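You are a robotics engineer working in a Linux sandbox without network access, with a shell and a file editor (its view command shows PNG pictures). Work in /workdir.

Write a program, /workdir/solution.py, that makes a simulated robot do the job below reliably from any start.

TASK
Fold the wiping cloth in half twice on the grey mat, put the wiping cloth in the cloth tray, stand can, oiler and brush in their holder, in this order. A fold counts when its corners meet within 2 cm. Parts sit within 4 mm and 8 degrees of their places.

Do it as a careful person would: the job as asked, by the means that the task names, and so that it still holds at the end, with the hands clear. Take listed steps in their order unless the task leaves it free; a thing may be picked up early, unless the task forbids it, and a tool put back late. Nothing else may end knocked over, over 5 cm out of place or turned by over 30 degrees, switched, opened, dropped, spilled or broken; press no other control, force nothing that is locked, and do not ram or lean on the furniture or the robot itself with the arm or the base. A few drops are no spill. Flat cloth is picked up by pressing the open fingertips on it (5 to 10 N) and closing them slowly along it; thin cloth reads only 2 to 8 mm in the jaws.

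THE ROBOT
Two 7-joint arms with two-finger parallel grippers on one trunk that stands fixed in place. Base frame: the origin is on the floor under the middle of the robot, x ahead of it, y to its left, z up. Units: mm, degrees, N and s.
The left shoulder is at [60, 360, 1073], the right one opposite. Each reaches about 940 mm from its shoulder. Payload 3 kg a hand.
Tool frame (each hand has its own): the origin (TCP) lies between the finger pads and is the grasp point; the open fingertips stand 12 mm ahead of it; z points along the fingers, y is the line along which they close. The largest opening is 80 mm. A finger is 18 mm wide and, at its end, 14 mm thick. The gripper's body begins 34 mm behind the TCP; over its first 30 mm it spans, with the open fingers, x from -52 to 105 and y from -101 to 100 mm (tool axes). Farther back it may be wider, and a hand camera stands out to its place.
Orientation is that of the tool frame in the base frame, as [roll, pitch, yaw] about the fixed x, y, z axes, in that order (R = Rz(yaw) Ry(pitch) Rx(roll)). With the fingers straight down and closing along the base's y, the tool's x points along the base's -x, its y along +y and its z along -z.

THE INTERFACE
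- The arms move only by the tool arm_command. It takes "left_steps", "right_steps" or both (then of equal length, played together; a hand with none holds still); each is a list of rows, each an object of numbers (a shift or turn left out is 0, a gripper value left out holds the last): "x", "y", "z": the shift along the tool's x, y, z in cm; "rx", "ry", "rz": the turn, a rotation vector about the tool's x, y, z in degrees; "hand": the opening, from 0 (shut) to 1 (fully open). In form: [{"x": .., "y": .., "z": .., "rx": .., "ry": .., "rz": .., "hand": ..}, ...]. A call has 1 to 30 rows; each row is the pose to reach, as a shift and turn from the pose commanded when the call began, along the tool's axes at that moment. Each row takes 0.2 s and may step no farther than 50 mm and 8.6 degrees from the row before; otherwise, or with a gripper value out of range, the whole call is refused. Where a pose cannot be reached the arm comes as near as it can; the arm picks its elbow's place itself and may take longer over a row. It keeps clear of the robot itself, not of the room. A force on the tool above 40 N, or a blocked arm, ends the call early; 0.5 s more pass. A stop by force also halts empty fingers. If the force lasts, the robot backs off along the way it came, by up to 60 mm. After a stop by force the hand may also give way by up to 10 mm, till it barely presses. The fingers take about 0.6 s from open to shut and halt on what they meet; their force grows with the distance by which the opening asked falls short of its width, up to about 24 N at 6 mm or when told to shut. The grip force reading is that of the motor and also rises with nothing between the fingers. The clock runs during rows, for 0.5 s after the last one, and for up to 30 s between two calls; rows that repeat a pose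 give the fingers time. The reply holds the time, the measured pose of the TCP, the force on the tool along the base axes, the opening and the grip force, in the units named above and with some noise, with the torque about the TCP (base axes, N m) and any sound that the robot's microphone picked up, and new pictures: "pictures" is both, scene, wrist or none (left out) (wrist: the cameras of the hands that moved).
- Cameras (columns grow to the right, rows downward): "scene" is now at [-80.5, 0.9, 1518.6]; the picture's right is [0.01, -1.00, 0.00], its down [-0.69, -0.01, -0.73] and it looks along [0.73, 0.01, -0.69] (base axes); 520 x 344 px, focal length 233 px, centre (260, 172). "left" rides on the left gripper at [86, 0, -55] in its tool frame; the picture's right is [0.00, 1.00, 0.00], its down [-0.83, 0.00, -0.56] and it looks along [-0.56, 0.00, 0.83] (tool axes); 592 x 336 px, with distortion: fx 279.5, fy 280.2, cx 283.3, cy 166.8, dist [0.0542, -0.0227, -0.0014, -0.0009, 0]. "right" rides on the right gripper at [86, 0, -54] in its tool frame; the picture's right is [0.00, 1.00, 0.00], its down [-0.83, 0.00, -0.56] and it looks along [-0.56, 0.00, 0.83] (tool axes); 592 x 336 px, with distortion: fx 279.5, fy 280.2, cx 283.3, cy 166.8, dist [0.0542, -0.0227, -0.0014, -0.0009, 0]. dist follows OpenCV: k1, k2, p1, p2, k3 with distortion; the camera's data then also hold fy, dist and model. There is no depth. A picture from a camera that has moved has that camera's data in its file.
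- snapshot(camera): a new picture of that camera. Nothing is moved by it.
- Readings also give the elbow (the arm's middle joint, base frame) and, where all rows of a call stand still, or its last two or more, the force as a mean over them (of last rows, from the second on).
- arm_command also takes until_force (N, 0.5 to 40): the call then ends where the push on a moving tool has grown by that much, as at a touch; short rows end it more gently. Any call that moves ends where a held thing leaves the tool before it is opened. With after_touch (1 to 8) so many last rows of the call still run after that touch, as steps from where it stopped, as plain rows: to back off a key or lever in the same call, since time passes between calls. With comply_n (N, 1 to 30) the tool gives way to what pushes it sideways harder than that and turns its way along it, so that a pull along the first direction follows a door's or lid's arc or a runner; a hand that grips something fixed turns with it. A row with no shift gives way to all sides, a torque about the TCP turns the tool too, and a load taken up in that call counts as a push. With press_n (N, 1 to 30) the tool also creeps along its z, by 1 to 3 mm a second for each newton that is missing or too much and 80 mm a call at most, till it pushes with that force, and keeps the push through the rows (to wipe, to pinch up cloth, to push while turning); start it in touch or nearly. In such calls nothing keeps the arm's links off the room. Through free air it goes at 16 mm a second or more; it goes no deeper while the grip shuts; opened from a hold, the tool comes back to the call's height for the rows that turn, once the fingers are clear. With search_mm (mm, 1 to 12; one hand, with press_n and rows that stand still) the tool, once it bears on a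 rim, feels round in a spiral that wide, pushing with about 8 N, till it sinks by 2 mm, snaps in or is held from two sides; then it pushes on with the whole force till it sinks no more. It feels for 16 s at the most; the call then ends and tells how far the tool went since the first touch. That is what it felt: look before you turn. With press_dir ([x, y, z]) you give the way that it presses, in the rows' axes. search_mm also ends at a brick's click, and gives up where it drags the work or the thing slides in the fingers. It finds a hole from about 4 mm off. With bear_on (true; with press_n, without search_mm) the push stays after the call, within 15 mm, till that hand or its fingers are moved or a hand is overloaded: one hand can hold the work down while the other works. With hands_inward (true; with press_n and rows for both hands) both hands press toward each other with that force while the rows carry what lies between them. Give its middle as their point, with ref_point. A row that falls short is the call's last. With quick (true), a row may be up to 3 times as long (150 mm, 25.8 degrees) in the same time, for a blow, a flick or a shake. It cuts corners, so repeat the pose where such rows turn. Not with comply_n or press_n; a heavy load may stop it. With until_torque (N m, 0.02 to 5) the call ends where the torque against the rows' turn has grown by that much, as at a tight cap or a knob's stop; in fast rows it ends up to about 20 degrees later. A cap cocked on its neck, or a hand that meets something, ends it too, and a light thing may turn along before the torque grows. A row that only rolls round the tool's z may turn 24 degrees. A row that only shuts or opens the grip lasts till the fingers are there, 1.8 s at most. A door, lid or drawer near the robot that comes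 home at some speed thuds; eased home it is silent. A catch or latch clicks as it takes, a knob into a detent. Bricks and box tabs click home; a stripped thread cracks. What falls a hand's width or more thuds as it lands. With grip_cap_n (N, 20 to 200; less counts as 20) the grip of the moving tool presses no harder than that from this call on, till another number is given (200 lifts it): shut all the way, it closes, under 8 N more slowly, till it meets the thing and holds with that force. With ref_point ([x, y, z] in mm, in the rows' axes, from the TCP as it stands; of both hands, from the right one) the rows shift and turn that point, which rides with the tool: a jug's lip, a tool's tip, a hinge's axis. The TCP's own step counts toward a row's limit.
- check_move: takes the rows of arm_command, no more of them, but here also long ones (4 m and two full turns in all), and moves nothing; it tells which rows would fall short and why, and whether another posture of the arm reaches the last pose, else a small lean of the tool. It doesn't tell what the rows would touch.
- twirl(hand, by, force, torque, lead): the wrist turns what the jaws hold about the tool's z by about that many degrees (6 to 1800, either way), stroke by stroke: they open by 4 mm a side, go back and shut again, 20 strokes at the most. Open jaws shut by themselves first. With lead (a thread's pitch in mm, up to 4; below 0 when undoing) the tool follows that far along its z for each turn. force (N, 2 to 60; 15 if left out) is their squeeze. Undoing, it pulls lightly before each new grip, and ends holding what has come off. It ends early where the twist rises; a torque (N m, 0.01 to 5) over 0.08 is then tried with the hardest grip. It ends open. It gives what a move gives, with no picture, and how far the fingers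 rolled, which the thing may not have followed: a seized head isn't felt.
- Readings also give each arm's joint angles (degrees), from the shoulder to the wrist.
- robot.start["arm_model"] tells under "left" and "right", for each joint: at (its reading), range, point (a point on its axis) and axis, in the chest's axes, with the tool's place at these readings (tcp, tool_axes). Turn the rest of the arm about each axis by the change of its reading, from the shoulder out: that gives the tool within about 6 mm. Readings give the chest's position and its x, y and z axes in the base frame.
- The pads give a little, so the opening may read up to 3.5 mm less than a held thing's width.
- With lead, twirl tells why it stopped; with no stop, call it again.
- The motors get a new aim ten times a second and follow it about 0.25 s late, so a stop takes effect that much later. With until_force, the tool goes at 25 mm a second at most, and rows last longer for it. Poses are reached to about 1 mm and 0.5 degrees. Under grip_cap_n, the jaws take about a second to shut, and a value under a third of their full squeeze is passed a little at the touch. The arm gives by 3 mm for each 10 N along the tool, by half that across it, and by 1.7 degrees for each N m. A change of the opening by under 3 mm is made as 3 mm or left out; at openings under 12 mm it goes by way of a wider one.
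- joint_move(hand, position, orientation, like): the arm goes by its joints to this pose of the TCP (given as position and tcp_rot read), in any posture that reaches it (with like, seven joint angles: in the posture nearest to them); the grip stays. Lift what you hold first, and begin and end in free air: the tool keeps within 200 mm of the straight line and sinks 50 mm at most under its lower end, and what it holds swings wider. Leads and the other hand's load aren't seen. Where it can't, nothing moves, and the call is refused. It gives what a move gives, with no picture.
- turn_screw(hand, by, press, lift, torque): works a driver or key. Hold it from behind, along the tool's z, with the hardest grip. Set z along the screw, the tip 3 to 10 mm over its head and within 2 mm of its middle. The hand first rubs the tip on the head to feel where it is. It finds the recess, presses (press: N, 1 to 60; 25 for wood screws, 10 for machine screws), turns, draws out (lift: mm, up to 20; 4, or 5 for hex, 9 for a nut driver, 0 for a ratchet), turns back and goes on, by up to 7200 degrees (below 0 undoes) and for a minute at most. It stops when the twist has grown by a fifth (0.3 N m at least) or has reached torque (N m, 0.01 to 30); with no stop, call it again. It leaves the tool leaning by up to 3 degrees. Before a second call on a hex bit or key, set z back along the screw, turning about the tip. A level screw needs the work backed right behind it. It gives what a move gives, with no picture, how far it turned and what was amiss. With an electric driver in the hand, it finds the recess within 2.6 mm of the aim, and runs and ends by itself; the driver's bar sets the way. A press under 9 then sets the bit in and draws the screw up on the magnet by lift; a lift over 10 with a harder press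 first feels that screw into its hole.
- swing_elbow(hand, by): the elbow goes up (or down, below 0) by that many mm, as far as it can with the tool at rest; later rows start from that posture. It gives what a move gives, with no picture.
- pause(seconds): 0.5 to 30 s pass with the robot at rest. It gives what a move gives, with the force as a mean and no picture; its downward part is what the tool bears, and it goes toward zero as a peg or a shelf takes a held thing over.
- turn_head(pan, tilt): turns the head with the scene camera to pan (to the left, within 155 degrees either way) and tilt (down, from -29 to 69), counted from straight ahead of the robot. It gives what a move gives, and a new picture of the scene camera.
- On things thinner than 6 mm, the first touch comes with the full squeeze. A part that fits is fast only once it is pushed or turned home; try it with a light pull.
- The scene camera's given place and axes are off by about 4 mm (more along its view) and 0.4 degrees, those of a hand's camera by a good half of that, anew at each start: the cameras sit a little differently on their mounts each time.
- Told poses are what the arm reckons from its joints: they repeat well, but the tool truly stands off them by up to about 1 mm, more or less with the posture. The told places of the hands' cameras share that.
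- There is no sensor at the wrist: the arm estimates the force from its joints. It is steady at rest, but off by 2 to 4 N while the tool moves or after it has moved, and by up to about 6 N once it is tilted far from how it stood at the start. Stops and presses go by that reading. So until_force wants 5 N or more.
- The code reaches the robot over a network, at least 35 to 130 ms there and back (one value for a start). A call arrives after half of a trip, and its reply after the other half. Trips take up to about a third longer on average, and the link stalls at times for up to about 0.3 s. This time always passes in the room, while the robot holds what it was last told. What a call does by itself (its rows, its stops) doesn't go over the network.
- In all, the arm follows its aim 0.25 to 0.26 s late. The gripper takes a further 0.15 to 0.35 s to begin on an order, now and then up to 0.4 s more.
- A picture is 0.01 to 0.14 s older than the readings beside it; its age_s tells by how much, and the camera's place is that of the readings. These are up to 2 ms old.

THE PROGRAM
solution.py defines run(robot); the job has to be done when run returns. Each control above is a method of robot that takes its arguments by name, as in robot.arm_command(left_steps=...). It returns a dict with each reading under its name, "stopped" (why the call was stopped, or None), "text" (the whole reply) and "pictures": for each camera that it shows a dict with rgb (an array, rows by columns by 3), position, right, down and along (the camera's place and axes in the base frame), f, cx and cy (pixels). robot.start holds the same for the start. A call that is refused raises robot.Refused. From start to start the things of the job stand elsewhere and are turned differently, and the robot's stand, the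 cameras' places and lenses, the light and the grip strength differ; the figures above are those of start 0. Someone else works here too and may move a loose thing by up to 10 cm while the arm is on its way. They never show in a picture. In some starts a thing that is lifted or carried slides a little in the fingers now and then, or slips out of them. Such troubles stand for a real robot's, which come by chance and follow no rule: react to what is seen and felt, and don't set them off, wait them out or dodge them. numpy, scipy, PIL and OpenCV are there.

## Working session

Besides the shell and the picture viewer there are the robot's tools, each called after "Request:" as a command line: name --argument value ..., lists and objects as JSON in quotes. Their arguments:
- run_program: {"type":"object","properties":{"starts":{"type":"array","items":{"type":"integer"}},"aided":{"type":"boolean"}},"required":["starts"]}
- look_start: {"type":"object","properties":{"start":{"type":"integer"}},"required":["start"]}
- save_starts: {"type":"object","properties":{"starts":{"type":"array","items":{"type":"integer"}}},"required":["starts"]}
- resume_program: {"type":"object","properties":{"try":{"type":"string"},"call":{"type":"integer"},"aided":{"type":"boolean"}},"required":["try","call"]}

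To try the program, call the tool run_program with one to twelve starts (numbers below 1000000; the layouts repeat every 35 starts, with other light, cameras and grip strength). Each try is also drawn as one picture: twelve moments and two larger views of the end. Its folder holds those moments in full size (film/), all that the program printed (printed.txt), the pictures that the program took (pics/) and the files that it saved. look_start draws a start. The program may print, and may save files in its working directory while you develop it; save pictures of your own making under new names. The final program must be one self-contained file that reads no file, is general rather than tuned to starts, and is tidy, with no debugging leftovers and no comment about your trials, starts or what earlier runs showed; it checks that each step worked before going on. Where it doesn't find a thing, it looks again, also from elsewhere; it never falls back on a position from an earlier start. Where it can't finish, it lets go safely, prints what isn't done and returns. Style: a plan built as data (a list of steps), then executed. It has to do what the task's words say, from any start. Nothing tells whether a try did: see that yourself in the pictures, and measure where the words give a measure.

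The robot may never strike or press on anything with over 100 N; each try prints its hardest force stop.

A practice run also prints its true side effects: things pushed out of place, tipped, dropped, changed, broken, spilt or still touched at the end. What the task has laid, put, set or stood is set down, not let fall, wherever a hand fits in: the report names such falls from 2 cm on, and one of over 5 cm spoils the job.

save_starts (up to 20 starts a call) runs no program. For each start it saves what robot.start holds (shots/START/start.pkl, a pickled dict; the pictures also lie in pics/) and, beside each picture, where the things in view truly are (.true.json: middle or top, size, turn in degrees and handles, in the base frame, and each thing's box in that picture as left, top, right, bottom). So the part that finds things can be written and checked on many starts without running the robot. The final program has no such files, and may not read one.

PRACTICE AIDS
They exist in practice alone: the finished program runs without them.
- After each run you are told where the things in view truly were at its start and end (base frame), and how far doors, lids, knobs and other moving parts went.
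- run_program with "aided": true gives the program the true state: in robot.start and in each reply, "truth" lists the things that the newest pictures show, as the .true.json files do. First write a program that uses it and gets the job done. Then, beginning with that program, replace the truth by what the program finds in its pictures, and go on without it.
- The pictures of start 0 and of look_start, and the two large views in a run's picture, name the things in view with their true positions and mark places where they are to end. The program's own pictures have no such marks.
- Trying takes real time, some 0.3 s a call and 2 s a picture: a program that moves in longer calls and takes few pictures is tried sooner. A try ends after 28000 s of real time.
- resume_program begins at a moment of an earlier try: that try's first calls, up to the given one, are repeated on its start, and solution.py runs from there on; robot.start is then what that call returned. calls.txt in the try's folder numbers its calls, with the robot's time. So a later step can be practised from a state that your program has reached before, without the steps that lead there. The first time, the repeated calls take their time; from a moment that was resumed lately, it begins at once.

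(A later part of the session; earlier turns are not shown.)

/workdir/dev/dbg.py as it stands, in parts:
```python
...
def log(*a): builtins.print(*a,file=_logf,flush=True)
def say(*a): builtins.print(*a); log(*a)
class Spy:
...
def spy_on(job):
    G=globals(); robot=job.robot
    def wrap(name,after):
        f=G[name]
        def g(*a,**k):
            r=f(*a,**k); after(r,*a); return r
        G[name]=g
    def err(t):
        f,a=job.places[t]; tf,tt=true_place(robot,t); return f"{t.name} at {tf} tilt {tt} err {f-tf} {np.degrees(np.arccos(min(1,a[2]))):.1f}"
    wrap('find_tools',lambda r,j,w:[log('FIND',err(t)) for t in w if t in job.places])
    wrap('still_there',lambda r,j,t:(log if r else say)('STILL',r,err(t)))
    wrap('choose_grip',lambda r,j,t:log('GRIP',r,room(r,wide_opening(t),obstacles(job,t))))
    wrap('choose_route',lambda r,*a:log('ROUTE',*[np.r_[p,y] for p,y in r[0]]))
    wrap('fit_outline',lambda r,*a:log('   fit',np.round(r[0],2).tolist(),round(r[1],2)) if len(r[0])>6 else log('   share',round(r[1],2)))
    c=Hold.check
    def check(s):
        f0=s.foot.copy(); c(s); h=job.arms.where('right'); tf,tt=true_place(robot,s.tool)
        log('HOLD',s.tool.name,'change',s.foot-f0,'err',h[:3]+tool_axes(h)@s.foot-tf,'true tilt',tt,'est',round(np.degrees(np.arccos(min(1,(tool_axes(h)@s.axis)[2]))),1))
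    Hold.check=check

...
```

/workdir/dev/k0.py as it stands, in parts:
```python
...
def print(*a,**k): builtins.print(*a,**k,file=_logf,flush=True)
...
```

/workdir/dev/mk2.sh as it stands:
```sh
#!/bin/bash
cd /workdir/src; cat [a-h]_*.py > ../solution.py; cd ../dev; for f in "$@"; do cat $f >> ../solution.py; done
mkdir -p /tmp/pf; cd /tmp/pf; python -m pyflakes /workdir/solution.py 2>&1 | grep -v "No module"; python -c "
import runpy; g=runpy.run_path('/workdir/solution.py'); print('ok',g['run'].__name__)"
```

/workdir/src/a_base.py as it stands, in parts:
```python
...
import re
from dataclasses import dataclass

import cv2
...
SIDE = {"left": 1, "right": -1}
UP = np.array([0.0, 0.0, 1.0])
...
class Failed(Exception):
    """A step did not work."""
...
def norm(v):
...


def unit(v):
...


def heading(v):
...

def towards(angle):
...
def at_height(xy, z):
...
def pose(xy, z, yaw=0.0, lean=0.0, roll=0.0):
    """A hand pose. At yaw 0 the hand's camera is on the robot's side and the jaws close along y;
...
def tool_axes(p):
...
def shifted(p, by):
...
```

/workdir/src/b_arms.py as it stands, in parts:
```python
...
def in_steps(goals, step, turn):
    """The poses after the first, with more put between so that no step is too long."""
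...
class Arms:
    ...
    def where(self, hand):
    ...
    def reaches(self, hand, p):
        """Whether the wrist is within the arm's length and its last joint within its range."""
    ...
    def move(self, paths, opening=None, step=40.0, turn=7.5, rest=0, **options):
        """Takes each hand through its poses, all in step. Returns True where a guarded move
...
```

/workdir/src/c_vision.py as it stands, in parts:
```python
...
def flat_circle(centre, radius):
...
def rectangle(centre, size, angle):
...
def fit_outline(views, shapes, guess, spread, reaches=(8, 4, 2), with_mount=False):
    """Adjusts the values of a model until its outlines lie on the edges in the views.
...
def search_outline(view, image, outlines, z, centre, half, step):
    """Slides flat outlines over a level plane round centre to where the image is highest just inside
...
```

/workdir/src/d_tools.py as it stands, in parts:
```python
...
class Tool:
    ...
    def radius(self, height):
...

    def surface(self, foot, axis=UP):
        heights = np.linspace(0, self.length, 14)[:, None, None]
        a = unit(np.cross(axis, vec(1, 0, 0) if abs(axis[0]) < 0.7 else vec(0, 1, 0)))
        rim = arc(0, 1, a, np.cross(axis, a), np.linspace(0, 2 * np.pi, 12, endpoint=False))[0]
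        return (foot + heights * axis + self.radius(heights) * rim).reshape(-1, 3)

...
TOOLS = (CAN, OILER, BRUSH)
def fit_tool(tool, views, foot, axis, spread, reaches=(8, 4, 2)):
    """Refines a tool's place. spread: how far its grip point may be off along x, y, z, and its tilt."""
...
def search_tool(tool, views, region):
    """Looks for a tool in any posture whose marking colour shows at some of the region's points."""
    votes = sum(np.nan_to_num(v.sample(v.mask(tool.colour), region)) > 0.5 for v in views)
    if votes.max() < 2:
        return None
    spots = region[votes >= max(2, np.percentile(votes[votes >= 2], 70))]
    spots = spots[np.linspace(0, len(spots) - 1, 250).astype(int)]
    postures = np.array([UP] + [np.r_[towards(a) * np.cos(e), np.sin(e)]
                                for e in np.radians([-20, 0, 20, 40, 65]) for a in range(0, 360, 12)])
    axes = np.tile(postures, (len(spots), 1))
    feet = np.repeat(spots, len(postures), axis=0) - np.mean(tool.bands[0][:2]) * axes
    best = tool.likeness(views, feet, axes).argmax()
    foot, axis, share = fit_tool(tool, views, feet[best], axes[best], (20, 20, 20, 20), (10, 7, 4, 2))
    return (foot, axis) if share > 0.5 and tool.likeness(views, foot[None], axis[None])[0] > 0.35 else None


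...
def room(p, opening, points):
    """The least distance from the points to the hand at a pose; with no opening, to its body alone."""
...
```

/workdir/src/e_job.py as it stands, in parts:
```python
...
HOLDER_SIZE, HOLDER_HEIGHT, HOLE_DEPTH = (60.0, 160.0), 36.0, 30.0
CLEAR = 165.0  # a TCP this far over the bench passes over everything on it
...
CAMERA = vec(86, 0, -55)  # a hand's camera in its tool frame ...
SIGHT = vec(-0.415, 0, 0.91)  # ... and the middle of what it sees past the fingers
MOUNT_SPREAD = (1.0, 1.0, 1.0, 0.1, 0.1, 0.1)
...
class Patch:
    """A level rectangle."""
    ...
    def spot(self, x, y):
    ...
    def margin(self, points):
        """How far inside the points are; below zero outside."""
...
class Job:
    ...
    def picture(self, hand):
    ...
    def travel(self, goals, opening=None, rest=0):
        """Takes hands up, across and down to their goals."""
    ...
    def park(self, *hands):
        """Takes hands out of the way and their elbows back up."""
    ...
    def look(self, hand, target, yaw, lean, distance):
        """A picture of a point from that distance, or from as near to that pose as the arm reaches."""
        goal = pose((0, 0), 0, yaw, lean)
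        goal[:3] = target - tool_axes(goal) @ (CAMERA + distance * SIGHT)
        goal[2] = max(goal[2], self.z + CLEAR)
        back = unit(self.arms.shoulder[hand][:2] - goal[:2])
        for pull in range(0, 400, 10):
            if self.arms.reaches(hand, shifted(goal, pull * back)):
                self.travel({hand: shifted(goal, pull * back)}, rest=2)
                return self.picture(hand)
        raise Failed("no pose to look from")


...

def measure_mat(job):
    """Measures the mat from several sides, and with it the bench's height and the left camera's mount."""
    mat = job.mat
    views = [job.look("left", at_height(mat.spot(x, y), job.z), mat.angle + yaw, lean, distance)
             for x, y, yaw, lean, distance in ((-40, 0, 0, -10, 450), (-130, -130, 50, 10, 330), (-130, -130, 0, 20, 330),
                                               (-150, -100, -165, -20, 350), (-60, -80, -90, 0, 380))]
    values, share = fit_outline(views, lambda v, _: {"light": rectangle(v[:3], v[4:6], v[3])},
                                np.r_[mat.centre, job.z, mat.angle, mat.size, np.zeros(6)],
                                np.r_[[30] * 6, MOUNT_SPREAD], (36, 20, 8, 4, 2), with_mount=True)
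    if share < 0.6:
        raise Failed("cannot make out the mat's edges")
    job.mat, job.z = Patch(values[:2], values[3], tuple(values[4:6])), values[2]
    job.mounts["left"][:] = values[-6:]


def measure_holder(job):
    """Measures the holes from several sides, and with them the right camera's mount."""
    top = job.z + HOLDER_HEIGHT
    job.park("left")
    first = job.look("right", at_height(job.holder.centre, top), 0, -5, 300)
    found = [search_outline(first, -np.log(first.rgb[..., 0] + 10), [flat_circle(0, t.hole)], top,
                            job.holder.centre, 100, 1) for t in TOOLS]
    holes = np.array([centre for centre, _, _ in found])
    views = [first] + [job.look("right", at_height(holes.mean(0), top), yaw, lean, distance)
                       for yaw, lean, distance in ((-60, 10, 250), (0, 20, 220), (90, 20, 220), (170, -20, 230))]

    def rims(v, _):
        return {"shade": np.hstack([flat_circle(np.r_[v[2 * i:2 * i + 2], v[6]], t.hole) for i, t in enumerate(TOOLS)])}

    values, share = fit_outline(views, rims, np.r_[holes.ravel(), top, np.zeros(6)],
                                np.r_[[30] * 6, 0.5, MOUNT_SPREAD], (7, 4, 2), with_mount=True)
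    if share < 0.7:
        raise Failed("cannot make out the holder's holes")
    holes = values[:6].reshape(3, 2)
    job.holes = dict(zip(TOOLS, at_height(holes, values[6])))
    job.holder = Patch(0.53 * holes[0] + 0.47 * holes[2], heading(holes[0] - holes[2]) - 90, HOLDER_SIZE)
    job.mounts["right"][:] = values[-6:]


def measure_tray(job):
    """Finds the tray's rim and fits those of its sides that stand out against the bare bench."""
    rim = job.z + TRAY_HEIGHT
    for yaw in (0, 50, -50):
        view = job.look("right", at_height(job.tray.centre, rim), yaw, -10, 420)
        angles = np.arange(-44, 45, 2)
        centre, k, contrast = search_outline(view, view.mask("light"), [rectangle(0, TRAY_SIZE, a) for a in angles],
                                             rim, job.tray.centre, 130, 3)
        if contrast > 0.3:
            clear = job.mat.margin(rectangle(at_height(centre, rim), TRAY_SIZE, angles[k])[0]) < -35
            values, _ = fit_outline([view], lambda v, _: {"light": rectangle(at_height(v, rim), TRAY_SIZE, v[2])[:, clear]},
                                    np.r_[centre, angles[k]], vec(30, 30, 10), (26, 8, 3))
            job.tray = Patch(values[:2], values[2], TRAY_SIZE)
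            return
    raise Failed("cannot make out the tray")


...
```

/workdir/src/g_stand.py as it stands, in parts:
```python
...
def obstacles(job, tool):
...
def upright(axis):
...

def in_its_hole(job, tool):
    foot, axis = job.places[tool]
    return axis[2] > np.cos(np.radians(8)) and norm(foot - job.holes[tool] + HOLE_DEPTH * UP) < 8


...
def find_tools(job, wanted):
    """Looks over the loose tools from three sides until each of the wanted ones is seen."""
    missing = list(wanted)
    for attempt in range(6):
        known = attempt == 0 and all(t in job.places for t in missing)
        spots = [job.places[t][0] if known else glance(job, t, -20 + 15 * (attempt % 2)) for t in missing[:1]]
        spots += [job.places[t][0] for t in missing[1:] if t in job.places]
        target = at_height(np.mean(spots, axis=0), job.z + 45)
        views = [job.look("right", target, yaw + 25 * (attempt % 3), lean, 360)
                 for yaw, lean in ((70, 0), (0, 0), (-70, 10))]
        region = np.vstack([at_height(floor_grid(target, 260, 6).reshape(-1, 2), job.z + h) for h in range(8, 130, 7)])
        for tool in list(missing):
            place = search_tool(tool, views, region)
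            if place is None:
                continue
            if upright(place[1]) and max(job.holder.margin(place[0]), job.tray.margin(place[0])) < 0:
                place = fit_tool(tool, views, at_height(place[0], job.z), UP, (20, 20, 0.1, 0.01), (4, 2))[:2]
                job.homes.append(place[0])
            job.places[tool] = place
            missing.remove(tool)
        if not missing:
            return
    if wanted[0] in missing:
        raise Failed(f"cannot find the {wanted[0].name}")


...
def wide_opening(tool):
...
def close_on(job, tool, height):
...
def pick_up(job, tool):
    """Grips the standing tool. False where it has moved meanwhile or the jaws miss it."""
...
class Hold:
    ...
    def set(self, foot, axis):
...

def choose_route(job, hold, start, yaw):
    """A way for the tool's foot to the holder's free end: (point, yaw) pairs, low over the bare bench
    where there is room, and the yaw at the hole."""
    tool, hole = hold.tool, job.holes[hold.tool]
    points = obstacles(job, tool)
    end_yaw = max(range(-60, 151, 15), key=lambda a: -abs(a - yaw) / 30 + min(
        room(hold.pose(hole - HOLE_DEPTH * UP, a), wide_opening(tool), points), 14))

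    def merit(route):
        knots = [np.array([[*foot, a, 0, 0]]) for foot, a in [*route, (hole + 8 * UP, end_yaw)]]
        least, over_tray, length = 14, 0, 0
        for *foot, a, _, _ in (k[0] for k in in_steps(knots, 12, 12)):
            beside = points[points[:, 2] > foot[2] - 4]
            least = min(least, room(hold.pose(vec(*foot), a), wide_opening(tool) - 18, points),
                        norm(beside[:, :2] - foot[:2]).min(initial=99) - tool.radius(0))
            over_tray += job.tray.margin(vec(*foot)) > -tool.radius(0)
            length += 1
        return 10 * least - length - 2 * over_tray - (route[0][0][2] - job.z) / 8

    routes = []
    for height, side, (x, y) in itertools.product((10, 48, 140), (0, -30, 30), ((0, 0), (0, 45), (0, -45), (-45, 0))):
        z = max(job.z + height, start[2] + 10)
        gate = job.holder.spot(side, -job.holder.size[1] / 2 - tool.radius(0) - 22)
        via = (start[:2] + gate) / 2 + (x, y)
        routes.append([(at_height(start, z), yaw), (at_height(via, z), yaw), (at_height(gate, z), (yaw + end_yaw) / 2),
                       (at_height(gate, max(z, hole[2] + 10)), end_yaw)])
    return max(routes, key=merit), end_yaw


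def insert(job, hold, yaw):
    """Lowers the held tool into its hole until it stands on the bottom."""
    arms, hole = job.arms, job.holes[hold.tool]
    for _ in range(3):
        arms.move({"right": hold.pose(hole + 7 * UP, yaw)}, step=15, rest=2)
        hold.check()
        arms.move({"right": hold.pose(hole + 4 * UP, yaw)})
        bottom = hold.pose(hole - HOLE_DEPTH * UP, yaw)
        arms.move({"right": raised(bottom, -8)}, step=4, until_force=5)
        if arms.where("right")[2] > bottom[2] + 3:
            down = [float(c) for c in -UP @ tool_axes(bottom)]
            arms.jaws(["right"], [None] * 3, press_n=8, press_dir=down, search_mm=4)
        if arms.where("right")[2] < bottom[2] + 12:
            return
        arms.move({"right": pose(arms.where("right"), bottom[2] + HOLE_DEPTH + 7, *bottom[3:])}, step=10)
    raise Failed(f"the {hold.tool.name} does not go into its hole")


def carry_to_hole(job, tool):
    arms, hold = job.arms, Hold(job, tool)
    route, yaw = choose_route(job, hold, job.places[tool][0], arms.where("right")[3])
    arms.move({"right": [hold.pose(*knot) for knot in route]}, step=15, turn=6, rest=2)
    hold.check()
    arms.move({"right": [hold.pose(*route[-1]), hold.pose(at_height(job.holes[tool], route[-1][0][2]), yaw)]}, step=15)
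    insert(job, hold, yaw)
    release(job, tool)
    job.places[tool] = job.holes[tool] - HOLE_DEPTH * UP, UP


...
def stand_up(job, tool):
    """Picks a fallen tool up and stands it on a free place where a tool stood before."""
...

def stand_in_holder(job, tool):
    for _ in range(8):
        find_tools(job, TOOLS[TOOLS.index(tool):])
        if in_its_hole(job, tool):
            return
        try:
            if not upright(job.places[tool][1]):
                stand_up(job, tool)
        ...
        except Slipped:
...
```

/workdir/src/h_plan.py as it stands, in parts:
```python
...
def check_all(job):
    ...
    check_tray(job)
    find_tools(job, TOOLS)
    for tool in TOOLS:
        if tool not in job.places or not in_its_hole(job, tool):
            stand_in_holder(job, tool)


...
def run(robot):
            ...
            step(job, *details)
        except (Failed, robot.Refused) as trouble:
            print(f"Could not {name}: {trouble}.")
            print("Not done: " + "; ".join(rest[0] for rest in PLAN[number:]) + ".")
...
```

```bash
cd /workdir/src; cp -r /workdir/src /workdir/dev/src_bak_040; python - <<'EOF'
import re
def sub(path, old, new):
    s=open(path).read(); assert s.count(old)==1,(path,old[:50],s.count(old)); open(path,'w').write(s.replace(old,new))
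sub('a_base.py','from dataclasses import dataclass\n','from dataclasses import dataclass, replace\n')
sub('d_tools.py','''    def surface(self, foot, axis=UP):''','''    def sunk(self, depth):
        """The tool with just those colours that show over a hole so deep."""
        return replace(self, bands=tuple((max(low, depth), high, c) for low, high, c in self.bands if high > depth))

    def surface(self, foot, axis=UP):''')
sub('d_tools.py','''    best = tool.likeness(views, feet, axes).argmax()
    foot, axis, share = fit_tool(tool, views, feet[best], axes[best], (20, 20, 20, 20), (10, 7, 4, 2))
    return (foot, axis) if share > 0.5 and tool.likeness(views, foot[None], axis[None])[0] > 0.35 else None
''','''    scores, found = tool.likeness(views, feet, axes), []
    for group in (axes[:, 2] == 1, axes[:, 2] == 0, (axes[:, 2] != 0) & (axes[:, 2] != 1)):  # standing, lying, leaning
        best = np.where(group, scores, -1).argmax()
        foot, axis, share = fit_tool(tool, views, feet[best], axes[best], (20, 20, 20, 20), (10, 7, 4, 2))
        likeness = tool.likeness(views, foot[None], axis[None])[0]
        if share > 0.5 and likeness > 0.27:
            found.append((share + likeness, (foot, axis)))
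    return max(found, key=lambda fit: fit[0])[1] if found else None
''')
sub('e_job.py','''        goal = pose((0, 0), 0, yaw, lean)
        goal[:3] = target - tool_axes(goal) @ (CAMERA + distance * SIGHT)
        goal[2] = max(goal[2], self.z + CLEAR)
        back = unit(self.arms.shoulder[hand][:2] - goal[:2])
        for pull in range(0, 400, 10):
            if self.arms.reaches(hand, shifted(goal, pull * back)):
                self.travel({hand: shifted(goal, pull * back)}, rest=2)
                return self.picture(hand)
''','''        for turn, pull in itertools.product(range(0, 91, 15), range(0, 400, 10)):
            goal = pose((0, 0), 0, yaw - SIDE[hand] * turn, lean)
            goal[:3] = target - tool_axes(goal) @ (CAMERA + distance * SIGHT)
            goal[2] = max(goal[2], self.z + CLEAR)
            goal = shifted(goal, pull * unit(self.arms.shoulder[hand][:2] - goal[:2]))
            if self.arms.reaches(hand, goal):
                self.travel({hand: goal}, rest=2)
                return self.picture(hand)
''')
sub('g_stand.py','''        views = [job.look("right", target, yaw + 25 * (attempt % 3), lean, 360)
                 for yaw, lean in ((70, 0), (0, 0), (-70, 10))]
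''','''        turn, lean = ((0, 12), (25, 0), (-25, 20))[attempt % 3]
        views = [job.look("right", target, yaw + turn, lean, 360) for yaw in (70, 0, -65)]
''')
s=open('g_stand.py').read()
a=s.index('def choose_route'); b=s.index('def insert')
s=s[:a]+'''def choose_route(job, hold, start, yaw):
    """A way for the tool's foot to the holder's free end, as low over the bare bench as there is room for:
    (point, yaw) pairs. Returns it and the yaw at the hole."""
    tool, hole = hold.tool, job.holes[hold.tool]
    points = obstacles(job, tool)
    end_yaw = max(range(-60, 151, 15), key=lambda a: -abs(a - yaw) / 30 + min(
        room(hold.pose(hole - HOLE_DEPTH * UP, a), wide_opening(tool), points), 14))

    def clearance(foot, a):
        beside = points[points[:, 2] > foot[2] - 4]
        return min(room(hold.pose(foot, a), wide_opening(tool) - 18, points),
                   norm(beside[:, :2] - foot[:2]).min(initial=99) - tool.radius(0))

    def rate(route):
        """Its least clearance, and its merit."""
        knots = in_steps([np.array([[*foot, a, 0, 0]]) for foot, a in [*route, (hole + 8 * UP, end_yaw)]], 12, 12)
        least = min(clearance(knot[0, :3], knot[0, 3]) for knot in knots)
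        over_tray = sum(job.tray.margin(knot[0]) > -tool.radius(0) for knot in knots)
        return least, 10 * min(least, 14) - len(knots) - 2 * over_tray

    def routes(z):
        for side, turn, aside in itertools.product((0, -30, 30), (0, -50, 50), (0, -20, 20, -45, 45)):
            gate = job.holder.spot(side, -job.holder.size[1] / 2 - tool.radius(0) - 22)
            out = aside * towards(heading(gate - start[:2]) + 90)
            vias = [(at_height(start[:2] + share * (gate - start[:2]) + out, z), yaw + turn) for share in (0.2, 0.7)]
            route = [(at_height(start, z), yaw), *vias, (at_height(gate, z), (yaw + turn + end_yaw) / 2),
                     (at_height(gate, max(z, hole[2] + 10)), end_yaw)]
            if all(job.arms.reaches("right", hold.pose(*knot)) for knot in vias):
                yield route

    for height in (10, 25, 48, 140):
        rated = [(rate(route), route) for route in routes(max(job.z + height, start[2] + 10))]
        (least, _), route = max(rated, key=lambda r: r[0][1], default=((0, 0), None))
        if least > 6:
            return route, end_yaw
    raise Failed(f"no free way for the {tool.name}")


'''+s[b:]
a=s.index('def stand_in_holder')
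s=s[:a]+'''def not_in_holder(job, tools):
    """Those of the tools that new pictures do not show standing in their holes."""
    middle = at_height(job.holder.centre, job.z + 70)
    views = [job.look("right", middle, job.holder.angle + yaw, 20, 280) for yaw in (25, -25)]
    missing = []
    for tool in tools:
        *place, share = fit_tool(tool.sunk(HOLE_DEPTH), views, job.holes[tool] - HOLE_DEPTH * UP, UP, (5, 5, 10, 5))
        if share < 0.55 or not in_its_hole(job, tool, *place):
            missing.append(tool)
    return missing


def stand_in_holder(job, tool):
    for _ in range(8):
        find_tools(job, TOOLS[TOOLS.index(tool):])
        if in_its_hole(job, tool, *job.places[tool]):
            return
        try:
            if not upright(job.places[tool][1]):
                stand_up(job, tool)
            elif pick_up(job, tool):
                carry_to_hole(job, tool)
        except Slipped:
            job.arms.carrying = None
            job.places[tool] = at_height(job.arms.where("right"), job.z), UP
        if job.holder.margin(job.places[tool][0]) > 0 and not not_in_holder(job, [tool]):
            job.places[tool] = job.holes[tool] - HOLE_DEPTH * UP, UP
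            return
    raise Failed(f"the {tool.name} keeps getting away")
'''
open('g_stand.py','w').write(s)
sub('g_stand.py','''def in_its_hole(job, tool):
    foot, axis = job.places[tool]
''','''def in_its_hole(job, tool, foot, axis):
''')
sub('g_stand.py','''[hold.pose(*knot) for knot in route]}, step=15, turn=6, rest=2)''','''[hold.pose(*knot) for knot in route]}, step=11, turn=6, rest=2)''')
sub('h_plan.py','''    find_tools(job, TOOLS)
    for tool in TOOLS:
        if tool not in job.places or not in_its_hole(job, tool):
            stand_in_holder(job, tool)
''','''    for tool in not_in_holder(job, TOOLS):
        stand_in_holder(job, tool)
''')
EOF
cat > ../dev/e30.py <<'EOF'

PLAN=PLAN[:3]+[("tray",measure_tray)]+PLAN[-4:]
def check_tray(job): pass
_nih=not_in_holder
def not_in_holder(job,tools):
    r=_nih(job,tools); (say if r else log)('NOTIN',[t.name for t in r]); return r
_st=search_tool
def search_tool(tool,views,region):
    r=_st(tool,views,region)
    if r is None: say('MISS',tool.name)
    else: log('LIKE',tool.name,tool.likeness(views,r[0][None],r[1][None]).round(2).tolist())
    return r
EOF
cd ../dev; ./mk2.sh dbg.py e30.py
```

```text
ok run
```

```bash
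cd /workdir/src; python - <<'EOF'
def sub(path, old, new):
    s=open(path).read(); assert s.count(old)==1,(path,old[:50],s.count(old)); open(path,'w').write(s.replace(old,new))
sub('g_stand.py','''    """A way for the tool's foot to the holder's free end, as low over the bare bench as there is room for:
    (point, yaw) pairs. Returns it and the yaw at the hole."""''','''    """A way for the tool's foot, as (point, yaw) pairs: as low over the bare bench as there is room for,
    up at the holder's free end, and along the holder to over the hole."""''')
sub('g_stand.py','''for foot, a in [*route, (hole + 8 * UP, end_yaw)]], 12, 12)''','''for foot, a in route], 12, 12)''')
sub('g_stand.py','''            route = [(at_height(start, z), yaw), *vias, (at_height(gate, z), (yaw + turn + end_yaw) / 2),
                     (at_height(gate, max(z, hole[2] + 10)), end_yaw)]
            if all(job.arms.reaches("right", hold.pose(*knot)) for knot in vias):
                yield route
''','''            if all(job.arms.reaches("right", hold.pose(*knot)) for knot in vias):
                yield [(at_height(start, z), yaw), *vias, (at_height(gate, z), (yaw + turn + end_yaw) / 2),
                       *[(at_height(point, max(z, hole[2] + 10)), end_yaw) for point in (gate, hole)]]
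''')
sub('g_stand.py','''            return route, end_yaw
''','''            return route
''')
sub('g_stand.py','''    route, yaw = choose_route(job, hold, job.places[tool][0], arms.where("right")[3])
    arms.move({"right": [hold.pose(*knot) for knot in route]}, step=11, turn=6, rest=2)
    hold.check()
    arms.move({"right": [hold.pose(*route[-1]), hold.pose(at_height(job.holes[tool], route[-1][0][2]), yaw)]}, step=15)
    insert(job, hold, yaw)
''','''    route = choose_route(job, hold, job.places[tool][0], arms.where("right")[3])
    arms.move({"right": [hold.pose(*knot) for knot in route[:-1]]}, step=11, turn=6, rest=2)
    hold.check()
    arms.move({"right": [hold.pose(*knot) for knot in route[-2:]]}, step=13)
    insert(job, hold, route[-1][1])
''')
sub('../dev/dbg.py',"for p,y in r[0]]))","for p,y in r]))")
EOF
cd ../dev; ./mk2.sh dbg.py e30.py
```

```text
ok run
```

Request:
run_program --starts '[35,38,41,43,44,46,47,48,49,50,51,52]' --aided true

```text
start 35: the program ran to its end; ended at 265 s after 128 calls; force stops 0; side effects: none; picture: runs/041_start35/film.png
truly, at the start (base frame, mm): wiping cloth middle [765.0, 195.0, 742.0], its own corners [[604.0, 327.0, 741.0], [633.0, 33.0, 741.0], [926.0, 79.0, 741.0], [899.0, 343.0, 741.0]], 95% lying open; grey mat top [760.0, 200.0, 740.0], turned -90.0 degrees; cloth tray top [818.0, -135.0, 744.0], turned -90.0 degrees; cleaner can middle [654.0, -308.0, 802.0], turned -65.0 degrees; oiler middle [858.0, -324.0, 792.0], turned -79.0 degrees; dusting brush middle [785.0, -331.0, 799.0], turned -78.0 degrees
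truly, at the end (base frame, mm): wiping cloth middle [765.0, 195.0, 742.0], its own corners [[604.0, 327.0, 741.0], [633.0, 33.0, 741.0], [926.0, 79.0, 741.0], [899.0, 343.0, 741.0]], 95% lying open; grey mat top [760.0, 200.0, 740.0], turned -90.0 degrees; cloth tray top [818.0, -135.0, 744.0], turned -90.0 degrees; cleaner can middle [642.0, -83.0, 808.0], turned -65.0 degrees; oiler middle [641.0, -142.0, 798.0], turned -61.0 degrees; dusting brush middle [642.0, -192.0, 805.0], turned -63.0 degrees

start 38: the program ran to its end; ended at 239 s after 113 calls; force stops 0; side effects: none; picture: runs/041_start38/film.png
truly, at the start (base frame, mm): wiping cloth middle [765.0, 195.0, 742.0], its own corners [[604.0, 327.0, 741.0], [633.0, 33.0, 741.0], [926.0, 79.0, 741.0], [899.0, 343.0, 741.0]], 95% lying open; grey mat top [760.0, 200.0, 740.0], turned -90.0 degrees; cloth tray top [818.0, -135.0, 744.0], turned -90.0 degrees; cleaner can middle [596.0, -336.0, 802.0], turned -70.0 degrees; oiler middle [828.0, -326.0, 792.0], turned -91.0 degrees; dusting brush middle [704.0, -327.0, 799.0], turned -98.0 degrees; cloth tray middle [818.0, -135.0, 755.0], turned -90.0 degrees
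truly, at the end (base frame, mm): wiping cloth middle [765.0, 195.0, 742.0], its own corners [[604.0, 327.0, 741.0], [633.0, 33.0, 741.0], [926.0, 79.0, 741.0], [899.0, 343.0, 741.0]], 95% lying open; grey mat top [760.0, 200.0, 740.0], turned -90.0 degrees; cloth tray top [818.0, -135.0, 744.0], turned -90.0 degrees; cleaner can middle [641.0, -83.0, 808.0], turned -69.0 degrees; oiler middle [641.0, -144.0, 798.0], turned -60.0 degrees; dusting brush middle [641.0, -192.0, 805.0], turned -83.0 degrees

start 41: the program ran to its end; ended at 233 s after 112 calls; force stops 0; side effects: none; picture: runs/041_start41/film.png
truly, at the start (base frame, mm): wiping cloth middle [765.0, 195.0, 742.0], its own corners [[604.0, 327.0, 741.0], [633.0, 33.0, 741.0], [926.0, 79.0, 741.0], [899.0, 343.0, 741.0]], 95% lying open; grey mat top [760.0, 200.0, 740.0], turned -90.0 degrees; cloth tray top [818.0, -135.0, 744.0], turned -90.0 degrees; cleaner can middle [593.0, -320.0, 802.0], turned -77.0 degrees; oiler middle [790.0, -349.0, 792.0], turned -107.0 degrees; dusting brush middle [780.0, -280.0, 799.0], turned -112.0 degrees; cloth tray middle [818.0, -135.0, 755.0], turned -90.0 degrees
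truly, at the end (base frame, mm): wiping cloth middle [765.0, 195.0, 742.0], its own corners [[604.0, 327.0, 741.0], [633.0, 33.0, 741.0], [926.0, 79.0, 741.0], [899.0, 343.0, 741.0]], 95% lying open; grey mat top [760.0, 200.0, 740.0], turned -90.0 degrees; cloth tray top [818.0, -135.0, 744.0], turned -90.0 degrees; cleaner can middle [642.0, -83.0, 808.0], turned -78.0 degrees; oiler middle [642.0, -143.0, 798.0], turned -93.0 degrees; dusting brush middle [642.0, -193.0, 805.0], turned -96.0 degrees

start 43: the program ran to its end; ended at 259 s after 114 calls; force stops 0; side effects: none; picture: runs/041_start43/film.png
truly, at the start (base frame, mm): wiping cloth middle [765.0, 195.0, 742.0], its own corners [[604.0, 327.0, 741.0], [633.0, 33.0, 741.0], [926.0, 79.0, 741.0], [899.0, 343.0, 741.0]], 95% lying open; grey mat top [760.0, 200.0, 740.0], turned -90.0 degrees; cloth tray top [818.0, -135.0, 744.0], turned -90.0 degrees; cleaner can middle [646.0, -303.0, 802.0], turned -76.0 degrees; oiler middle [798.0, -352.0, 792.0], turned -103.0 degrees; dusting brush middle [818.0, -302.0, 799.0], turned -71.0 degrees
truly, at the end (base frame, mm): wiping cloth middle [765.0, 195.0, 742.0], its own corners [[604.0, 327.0, 741.0], [633.0, 33.0, 741.0], [926.0, 79.0, 741.0], [899.0, 343.0, 741.0]], 95% lying open; grey mat top [760.0, 200.0, 740.0], turned -90.0 degrees; cloth tray top [818.0, -135.0, 744.0], turned -90.0 degrees; cleaner can middle [641.0, -83.0, 808.0], turned -72.0 degrees; oiler middle [642.0, -142.0, 798.0], turned -72.0 degrees; dusting brush middle [643.0, -194.0, 805.0], turned -55.0 degrees

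start 44: the program ran to its end; ended at 248 s after 118 calls; force stops 0; side effects: none; picture: runs/041_start44/film.png
truly, at the start (base frame, mm): wiping cloth middle [765.0, 195.0, 742.0], its own corners [[604.0, 327.0, 741.0], [633.0, 33.0, 741.0], [926.0, 79.0, 741.0], [899.0, 343.0, 741.0]], 95% lying open; grey mat top [760.0, 200.0, 740.0], turned -90.0 degrees; cloth tray top [818.0, -135.0, 744.0], turned -90.0 degrees; cleaner can middle [641.0, -308.0, 802.0], turned -69.0 degrees; oiler middle [719.0, -327.0, 792.0], turned -75.0 degrees; dusting brush middle [799.0, -278.0, 799.0], turned -113.0 degrees
truly, at the end (base frame, mm): wiping cloth middle [765.0, 195.0, 742.0], its own corners [[604.0, 327.0, 741.0], [633.0, 33.0, 741.0], [926.0, 79.0, 741.0], [899.0, 343.0, 741.0]], 95% lying open; grey mat top [760.0, 200.0, 740.0], turned -90.0 degrees; cloth tray top [818.0, -135.0, 744.0], turned -90.0 degrees; cleaner can middle [641.0, -82.0, 808.0], turned -69.0 degrees; oiler middle [642.0, -143.0, 798.0], turned -37.0 degrees; dusting brush middle [641.0, -192.0, 805.0], turned -98.0 degrees

start 46: the program ran to its end; ended at 227 s after 112 calls; force stops 0; side effects: none; picture: runs/041_start46/film.png
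truly, at the start (base frame, mm): wiping cloth middle [765.0, 195.0, 742.0], its own corners [[604.0, 327.0, 741.0], [633.0, 33.0, 741.0], [926.0, 79.0, 741.0], [899.0, 343.0, 741.0]], 95% lying open; grey mat top [760.0, 200.0, 740.0], turned -90.0 degrees; cloth tray top [818.0, -135.0, 744.0], turned -90.0 degrees; cleaner can middle [666.0, -322.0, 802.0], turned -116.0 degrees; oiler middle [604.0, -308.0, 792.0], turned -100.0 degrees; dusting brush middle [852.0, -298.0, 799.0], turned -61.0 degrees
truly, at the end (base frame, mm): wiping cloth middle [765.0, 195.0, 742.0], its own corners [[604.0, 327.0, 741.0], [633.0, 33.0, 741.0], [926.0, 79.0, 741.0], [899.0, 343.0, 741.0]], 95% lying open; grey mat top [760.0, 200.0, 740.0], turned -90.0 degrees; cloth tray top [818.0, -135.0, 744.0], turned -90.0 degrees; cleaner can middle [642.0, -83.0, 808.0], turned -116.0 degrees; oiler middle [642.0, -144.0, 798.0], turned -71.0 degrees; dusting brush middle [642.0, -192.0, 805.0], turned -46.0 degrees

start 47: the program ran to its end; ended at 235 s after 113 calls; force stops 0; side effects: none; picture: runs/041_start47/film.png
truly, at the start (base frame, mm): wiping cloth middle [765.0, 195.0, 742.0], its own corners [[604.0, 327.0, 741.0], [633.0, 33.0, 741.0], [926.0, 79.0, 741.0], [899.0, 343.0, 741.0]], 95% lying open; grey mat top [760.0, 200.0, 740.0], turned -90.0 degrees; cloth tray top [818.0, -135.0, 744.0], turned -90.0 degrees; cleaner can middle [626.0, -275.0, 802.0], turned -117.0 degrees; oiler middle [839.0, -296.0, 792.0], turned -81.0 degrees; dusting brush middle [744.0, -302.0, 799.0], turned -112.0 degrees
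truly, at the end (base frame, mm): wiping cloth middle [765.0, 195.0, 742.0], its own corners [[604.0, 327.0, 741.0], [633.0, 33.0, 741.0], [926.0, 79.0, 741.0], [899.0, 343.0, 741.0]], 95% lying open; grey mat top [760.0, 200.0, 740.0], turned -90.0 degrees; cloth tray top [818.0, -135.0, 744.0], turned -90.0 degrees; cleaner can middle [641.0, -84.0, 808.0], turned -117.0 degrees; oiler middle [641.0, -144.0, 798.0], turned -66.0 degrees; dusting brush middle [641.0, -193.0, 805.0], turned -97.0 degrees

start 48: the program ran to its end; ended at 228 s after 112 calls; force stops 0; side effects: none; picture: runs/041_start48/film.png
truly, at the start (base frame, mm): wiping cloth middle [765.0, 195.0, 742.0], its own corners [[604.0, 327.0, 741.0], [633.0, 33.0, 741.0], [926.0, 79.0, 741.0], [899.0, 343.0, 741.0]], 95% lying open; grey mat top [760.0, 200.0, 740.0], turned -90.0 degrees; cloth tray top [818.0, -135.0, 744.0], turned -90.0 degrees; cleaner can middle [667.0, -315.0, 802.0], turned -75.0 degrees; oiler middle [729.0, -295.0, 792.0], turned -84.0 degrees; dusting brush middle [820.0, -296.0, 799.0], turned -110.0 degrees
truly, at the end (base frame, mm): wiping cloth middle [765.0, 195.0, 742.0], its own corners [[604.0, 327.0, 741.0], [633.0, 33.0, 741.0], [926.0, 79.0, 741.0], [899.0, 343.0, 741.0]], 95% lying open; grey mat top [760.0, 200.0, 740.0], turned -90.0 degrees; cloth tray top [818.0, -135.0, 744.0], turned -90.0 degrees; cleaner can middle [641.0, -83.0, 808.0], turned -75.0 degrees; oiler middle [642.0, -144.0, 798.0], turned -54.0 degrees; dusting brush middle [643.0, -192.0, 805.0], turned -95.0 degrees

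start 49: the program ran to its end; ended at 248 s after 113 calls; force stops 0; side effects: none; picture: runs/041_start49/film.png
truly, at the start (base frame, mm): wiping cloth middle [765.0, 195.0, 742.0], its own corners [[604.0, 327.0, 741.0], [633.0, 33.0, 741.0], [926.0, 79.0, 741.0], [899.0, 343.0, 741.0]], 95% lying open; grey mat top [760.0, 200.0, 740.0], turned -90.0 degrees; cloth tray top [818.0, -135.0, 744.0], turned -90.0 degrees; cleaner can middle [647.0, -322.0, 802.0], turned -111.0 degrees; oiler middle [720.0, -322.0, 792.0], turned -84.0 degrees; dusting brush middle [839.0, -337.0, 799.0], turned -66.0 degrees
truly, at the end (base frame, mm): wiping cloth middle [765.0, 195.0, 742.0], its own corners [[604.0, 327.0, 741.0], [633.0, 33.0, 741.0], [926.0, 79.0, 741.0], [899.0, 343.0, 741.0]], 95% lying open; grey mat top [760.0, 200.0, 740.0], turned -90.0 degrees; cloth tray top [818.0, -135.0, 744.0], turned -90.0 degrees; cleaner can middle [643.0, -83.0, 808.0], turned -111.0 degrees; oiler middle [642.0, -143.0, 798.0], turned -54.0 degrees; dusting brush middle [642.0, -193.0, 805.0], turned -49.0 degrees

start 50: the program ran to its end; ended at 227 s after 112 calls; force stops 0; side effects: none; picture: runs/041_start50/film.png
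truly, at the start (base frame, mm): wiping cloth middle [765.0, 195.0, 742.0], its own corners [[604.0, 327.0, 741.0], [633.0, 33.0, 741.0], [926.0, 79.0, 741.0], [899.0, 343.0, 741.0]], 95% lying open; grey mat top [760.0, 200.0, 740.0], turned -90.0 degrees; cloth tray top [818.0, -135.0, 744.0], turned -90.0 degrees; cleaner can middle [666.0, -292.0, 802.0], turned -66.0 degrees; oiler middle [717.0, -353.0, 792.0], turned -80.0 degrees; dusting brush middle [766.0, -354.0, 799.0], turned -57.0 degrees; cloth tray middle [818.0, -135.0, 755.0], turned -90.0 degrees
truly, at the end (base frame, mm): wiping cloth middle [765.0, 195.0, 742.0], its own corners [[604.0, 327.0, 741.0], [633.0, 33.0, 741.0], [926.0, 79.0, 741.0], [899.0, 343.0, 741.0]], 95% lying open; grey mat top [760.0, 200.0, 740.0], turned -90.0 degrees; cloth tray top [818.0, -135.0, 744.0], turned -90.0 degrees; cleaner can middle [643.0, -83.0, 808.0], turned -67.0 degrees; oiler middle [642.0, -143.0, 798.0], turned -51.0 degrees; dusting brush middle [643.0, -193.0, 805.0], turned -42.0 degrees

start 51: the program ran to its end; ended at 229 s after 112 calls; force stops 0; side effects: none; picture: runs/041_start51/film.png
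truly, at the start (base frame, mm): wiping cloth middle [765.0, 195.0, 742.0], its own corners [[604.0, 327.0, 741.0], [633.0, 33.0, 741.0], [926.0, 79.0, 741.0], [899.0, 343.0, 741.0]], 95% lying open; grey mat top [760.0, 200.0, 740.0], turned -90.0 degrees; cloth tray top [818.0, -135.0, 744.0], turned -90.0 degrees; cleaner can middle [598.0, -321.0, 802.0], turned -83.0 degrees; oiler middle [674.0, -321.0, 792.0], turned -127.0 degrees; dusting brush middle [830.0, -333.0, 799.0], turned -92.0 degrees
truly, at the end (base frame, mm): wiping cloth middle [765.0, 195.0, 742.0], its own corners [[604.0, 327.0, 741.0], [633.0, 33.0, 741.0], [926.0, 79.0, 741.0], [899.0, 343.0, 741.0]], 95% lying open; grey mat top [760.0, 200.0, 740.0], turned -90.0 degrees; cloth tray top [818.0, -135.0, 744.0], turned -90.0 degrees; cleaner can middle [641.0, -83.0, 808.0], turned -83.0 degrees; oiler middle [641.0, -143.0, 798.0], turned -97.0 degrees; dusting brush middle [642.0, -193.0, 805.0], turned -77.0 degrees

start 52: the program ran to its end; ended at 234 s after 112 calls; force stops 0; side effects: none; picture: runs/041_start52/film.png
truly, at the start (base frame, mm): wiping cloth middle [765.0, 195.0, 742.0], its own corners [[604.0, 327.0, 741.0], [633.0, 33.0, 741.0], [926.0, 79.0, 741.0], [899.0, 343.0, 741.0]], 95% lying open; grey mat top [760.0, 200.0, 740.0], turned -90.0 degrees; cloth tray top [818.0, -135.0, 744.0], turned -90.0 degrees; cleaner can middle [631.0, -284.0, 802.0], turned -88.0 degrees; oiler middle [721.0, -332.0, 792.0], turned -67.0 degrees; dusting brush middle [805.0, -322.0, 799.0], turned -83.0 degrees
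truly, at the end (base frame, mm): wiping cloth middle [765.0, 195.0, 742.0], its own corners [[604.0, 327.0, 741.0], [633.0, 33.0, 741.0], [926.0, 79.0, 741.0], [899.0, 343.0, 741.0]], 95% lying open; grey mat top [760.0, 200.0, 740.0], turned -90.0 degrees; cloth tray top [818.0, -135.0, 744.0], turned -90.0 degrees; cleaner can middle [641.0, -84.0, 808.0], turned -88.0 degrees; oiler middle [642.0, -144.0, 798.0], turned -36.0 degrees; dusting brush middle [643.0, -193.0, 805.0], turned -68.0 degrees
```

```bash
cd /workdir/runs; for d in 041_*; do echo == $d; cat $d/printed.txt | cut -c1-200; grep -E "^LIKE" $d/log.txt | tr '\n' ' '; echo; grep -A3 -E "not_in_holder>look>picture" $d/log.txt | grep share | tr '\n' ' ';  grep -E "^ROUTE" $d/log.txt | awk '{print $5}' | tr '\n' ' '; grep -c "left the tool" $d/log.txt; done
```

```text
== 041_start35

LIKE can [0.8500000238418579] LIKE oiler [0.6499999761581421] LIKE brush [0.8399999737739563] LIKE oiler [0.6899999976158142] LIKE brush [0.9100000262260437] LIKE oiler [0.699999988079071] LIKE brush [0.8999999761581421] LIKE brush [0.9200000166893005] 
   share 0.92    share 0.89    share 0.92    share 0.92    share 0.92 751.4 789.4 789.4 751.4 1
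== 041_start38

LIKE can [0.8700000047683716] LIKE oiler [0.6600000262260437] LIKE brush [0.75] LIKE oiler [0.7699999809265137] LIKE brush [0.9200000166893005] LIKE brush [0.9100000262260437] 
   share 0.92    share 0.9    share 0.89    share 0.93    share 0.91 751.1 766.1 751.1 0
== 041_start41

LIKE can [0.8500000238418579] LIKE oiler [0.6399999856948853] LIKE brush [0.8600000143051147] LIKE oiler [0.5199999809265137] LIKE brush [0.8299999833106995] LIKE brush [0.8500000238418579] 
   share 0.88    share 0.9    share 0.96    share 0.86    share 0.87 748.9 748.9 748.9 0
== 041_start43

LIKE can [0.8700000047683716] LIKE oiler [0.6800000071525574] LIKE brush [0.8700000047683716] LIKE oiler [0.5699999928474426] LIKE brush [0.8100000023841858] LIKE brush [0.9100000262260437] 
   share 0.91    share 0.93    share 0.96    share 0.9    share 0.95 752.4 752.4 752.4 0
== 041_start44

LIKE can [0.8600000143051147] LIKE oiler [0.6000000238418579] LIKE brush [0.8999999761581421] LIKE oiler [0.7699999809265137] LIKE brush [0.9200000166893005] LIKE brush [0.8999999761581421] 
   share 0.91    share 0.95    share 0.9    share 0.89    share 0.92 748.9 748.9 748.9 0
== 041_start46

LIKE can [0.8500000238418579] LIKE oiler [0.550000011920929] LIKE brush [0.8899999856948853] LIKE oiler [0.5400000214576721] LIKE brush [0.8799999952316284] LIKE brush [0.9100000262260437] 
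   share 0.94    share 0.89    share 0.95    share 0.94    share 0.92 749. 749. 749. 0
== 041_start47

LIKE can [0.8500000238418579] LIKE oiler [0.7400000095367432] LIKE brush [0.8500000238418579] LIKE oiler [0.75] LIKE brush [0.9200000166893005] LIKE brush [0.8999999761581421] 
   share 0.88    share 0.92    share 0.9    share 0.88    share 0.92 750.4 788.4 750.4 0
== 041_start48

LIKE can [0.8700000047683716] LIKE oiler [0.46000000834465027] LIKE brush [0.800000011920929] LIKE oiler [0.5199999809265137] LIKE brush [0.8799999952316284] LIKE brush [0.8799999952316284] 
   share 0.92    share 0.92    share 0.91    share 0.89    share 0.88 751. 750.9 751. 0
== 041_start49

LIKE can [0.8700000047683716] LIKE oiler [0.36000001430511475] LIKE brush [0.8700000047683716] LIKE oiler [0.5299999713897705] LIKE brush [0.9200000166893005] LIKE brush [0.9100000262260437] 
   share 0.91    share 0.89    share 0.96    share 0.88    share 0.9 751. 751. 751. 0
== 041_start50

LIKE can [0.8299999833106995] LIKE oiler [0.5299999713897705] LIKE brush [0.7599999904632568] LIKE oiler [0.6000000238418579] LIKE brush [0.7900000214576721] LIKE brush [0.9300000071525574] 
   share 0.88    share 0.93    share 0.93    share 0.86    share 0.91 748.9 748.9 748.9 0
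== 041_start51

LIKE can [0.8799999952316284] LIKE oiler [0.5] LIKE brush [0.8199999928474426] LIKE oiler [0.6499999761581421] LIKE brush [0.9599999785423279] LIKE brush [0.9399999976158142] 
   share 0.93    share 0.92    share 0.96    share 0.9    share 0.91 750.4 750.4 750.4 0
== 041_start52

LIKE can [0.8500000238418579] LIKE oiler [0.6499999761581421] LIKE brush [0.8799999952316284] LIKE oiler [0.5799999833106995] LIKE brush [0.8999999761581421] LIKE brush [0.8999999761581421] 
   share 0.93    share 0.94    share 0.92    share 0.9    share 0.92 749.9 749.9 750. 0
```

```bash
cd /workdir/src; python - <<'EOF'
s=open('e_job.py').read()
a=s.index('def measure_mat'); b=s.index('def measure_tray')
s=s[:a]+'''def measure_mat(job):
    """Measures the mat from several sides, and with it the bench's height and the left camera's mount."""
    mat = job.mat
    sights = ((-40, 0, 0, -10, 450), (-130, -130, 50, 10, 330), (-130, -130, 0, 20, 330),
              (-150, -100, -165, -20, 350), (-60, -80, -90, 0, 380))  # point on the mat, yaw, lean, distance
    for turn in (0, 20, 35):
        views = [job.look("left", at_height(mat.spot(x, y), job.z), mat.angle + yaw + turn, lean, distance)
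                 for x, y, yaw, lean, distance in sights]
        values, share = fit_outline(views, lambda v, _: {"light": rectangle(v[:3], v[4:6], v[3])},
                                    np.r_[mat.centre, job.z, mat.angle, mat.size, np.zeros(6)],
                                    np.r_[[30] * 6, MOUNT_SPREAD], (36, 20, 8, 4, 2), with_mount=True)
        if share > 0.6:
            job.mat, job.z = Patch(values[:2], values[3], tuple(values[4:6])), values[2]
            job.mounts["left"][:] = values[-6:]
            return
    raise Failed("cannot make out the mat's edges")


def measure_holder(job):
    """Measures the holes from several sides, and with them the right camera's mount."""
    def rims(v, _):
        return {"shade": np.hstack([flat_circle(np.r_[v[2 * i:2 * i + 2], v[6]], t.hole) for i, t in enumerate(TOOLS)])}

    top = job.z + HOLDER_HEIGHT
    job.park("left")
    for turn in (0, -20, -35):
        first = job.look("right", at_height(job.holder.centre, top), turn, -5, 300)
        holes = np.array([search_outline(first, -np.log(first.rgb[..., 0] + 10), [flat_circle(0, t.hole)], top,
                                         job.holder.centre, 100, 1)[0] for t in TOOLS])
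        views = [job.look("right", at_height(holes.mean(0), top), yaw + turn, lean, distance)
                 for yaw, lean, distance in ((-60, 10, 250), (0, 20, 220), (90, 20, 220), (170, -20, 230))]
        values, share = fit_outline([first, *views], rims, np.r_[holes.ravel(), top, np.zeros(6)],
                                    np.r_[[30] * 6, 0.5, MOUNT_SPREAD], (7, 4, 2), with_mount=True)
        if share > 0.7:
            holes = values[:6].reshape(3, 2)
            job.holes = dict(zip(TOOLS, at_height(holes, values[6])))
            job.holder = Patch(0.53 * holes[0] + 0.47 * holes[2], heading(holes[0] - holes[2]) - 90, HOLDER_SIZE)
            job.mounts["right"][:] = values[-6:]
            return
    raise Failed("cannot make out the holder's holes")


'''+s[b:]
open('e_job.py','w').write(s)
s=open('h_plan.py').read()
s=s.replace("except (Failed, robot.Refused) as trouble:\n            print(f\"Could not {name}","except (Failed, robot.Refused, ValueError) as trouble:\n            print(f\"Could not {name}")
open('h_plan.py','w').write(s)
EOF
cd ../dev; sed -n '3,$p' e30.py | grep -v "def check_tray" > e31.py; sed -i '1i\\' e31.py; cat e31.py; ./mk2.sh dbg.py e31.py
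cat > summ.py <<'EOF'
import sys,glob,re
for d in sorted(glob.glob(f'/workdir/runs/{sys.argv[1]}_start*'),key=lambda d:int(d.split('start')[1])):
    p=open(d+'/printed.txt').read().strip().replace('\n',' | ')
    try: t=open(d+'/log.txt').read()
    except OSError: t=''
    print(d.split('/')[-1],p[:300],'| slips',len(re.findall(r'stand_\w+>\S* t=.*left the tool',t)),'standup',len(set(re.findall(r'stand_up>close_on.* t=(\S+)',t))),'routes',[round(float(re.findall(r'[-\d.]+',l)[2])-740) for l in re.findall(r'ROUTE (.*)',t)])
EOF
```

```text
_nih=not_in_holder
def not_in_holder(job,tools):
    r=_nih(job,tools); (say if r else log)('NOTIN',[t.name for t in r]); return r
_st=search_tool
def search_tool(tool,views,region):
    r=_st(tool,views,region)
    if r is None: say('MISS',tool.name)
    else: log('LIKE',tool.name,tool.likeness(views,r[0][None],r[1][None]).round(2).tolist())
    return r
ok run
```

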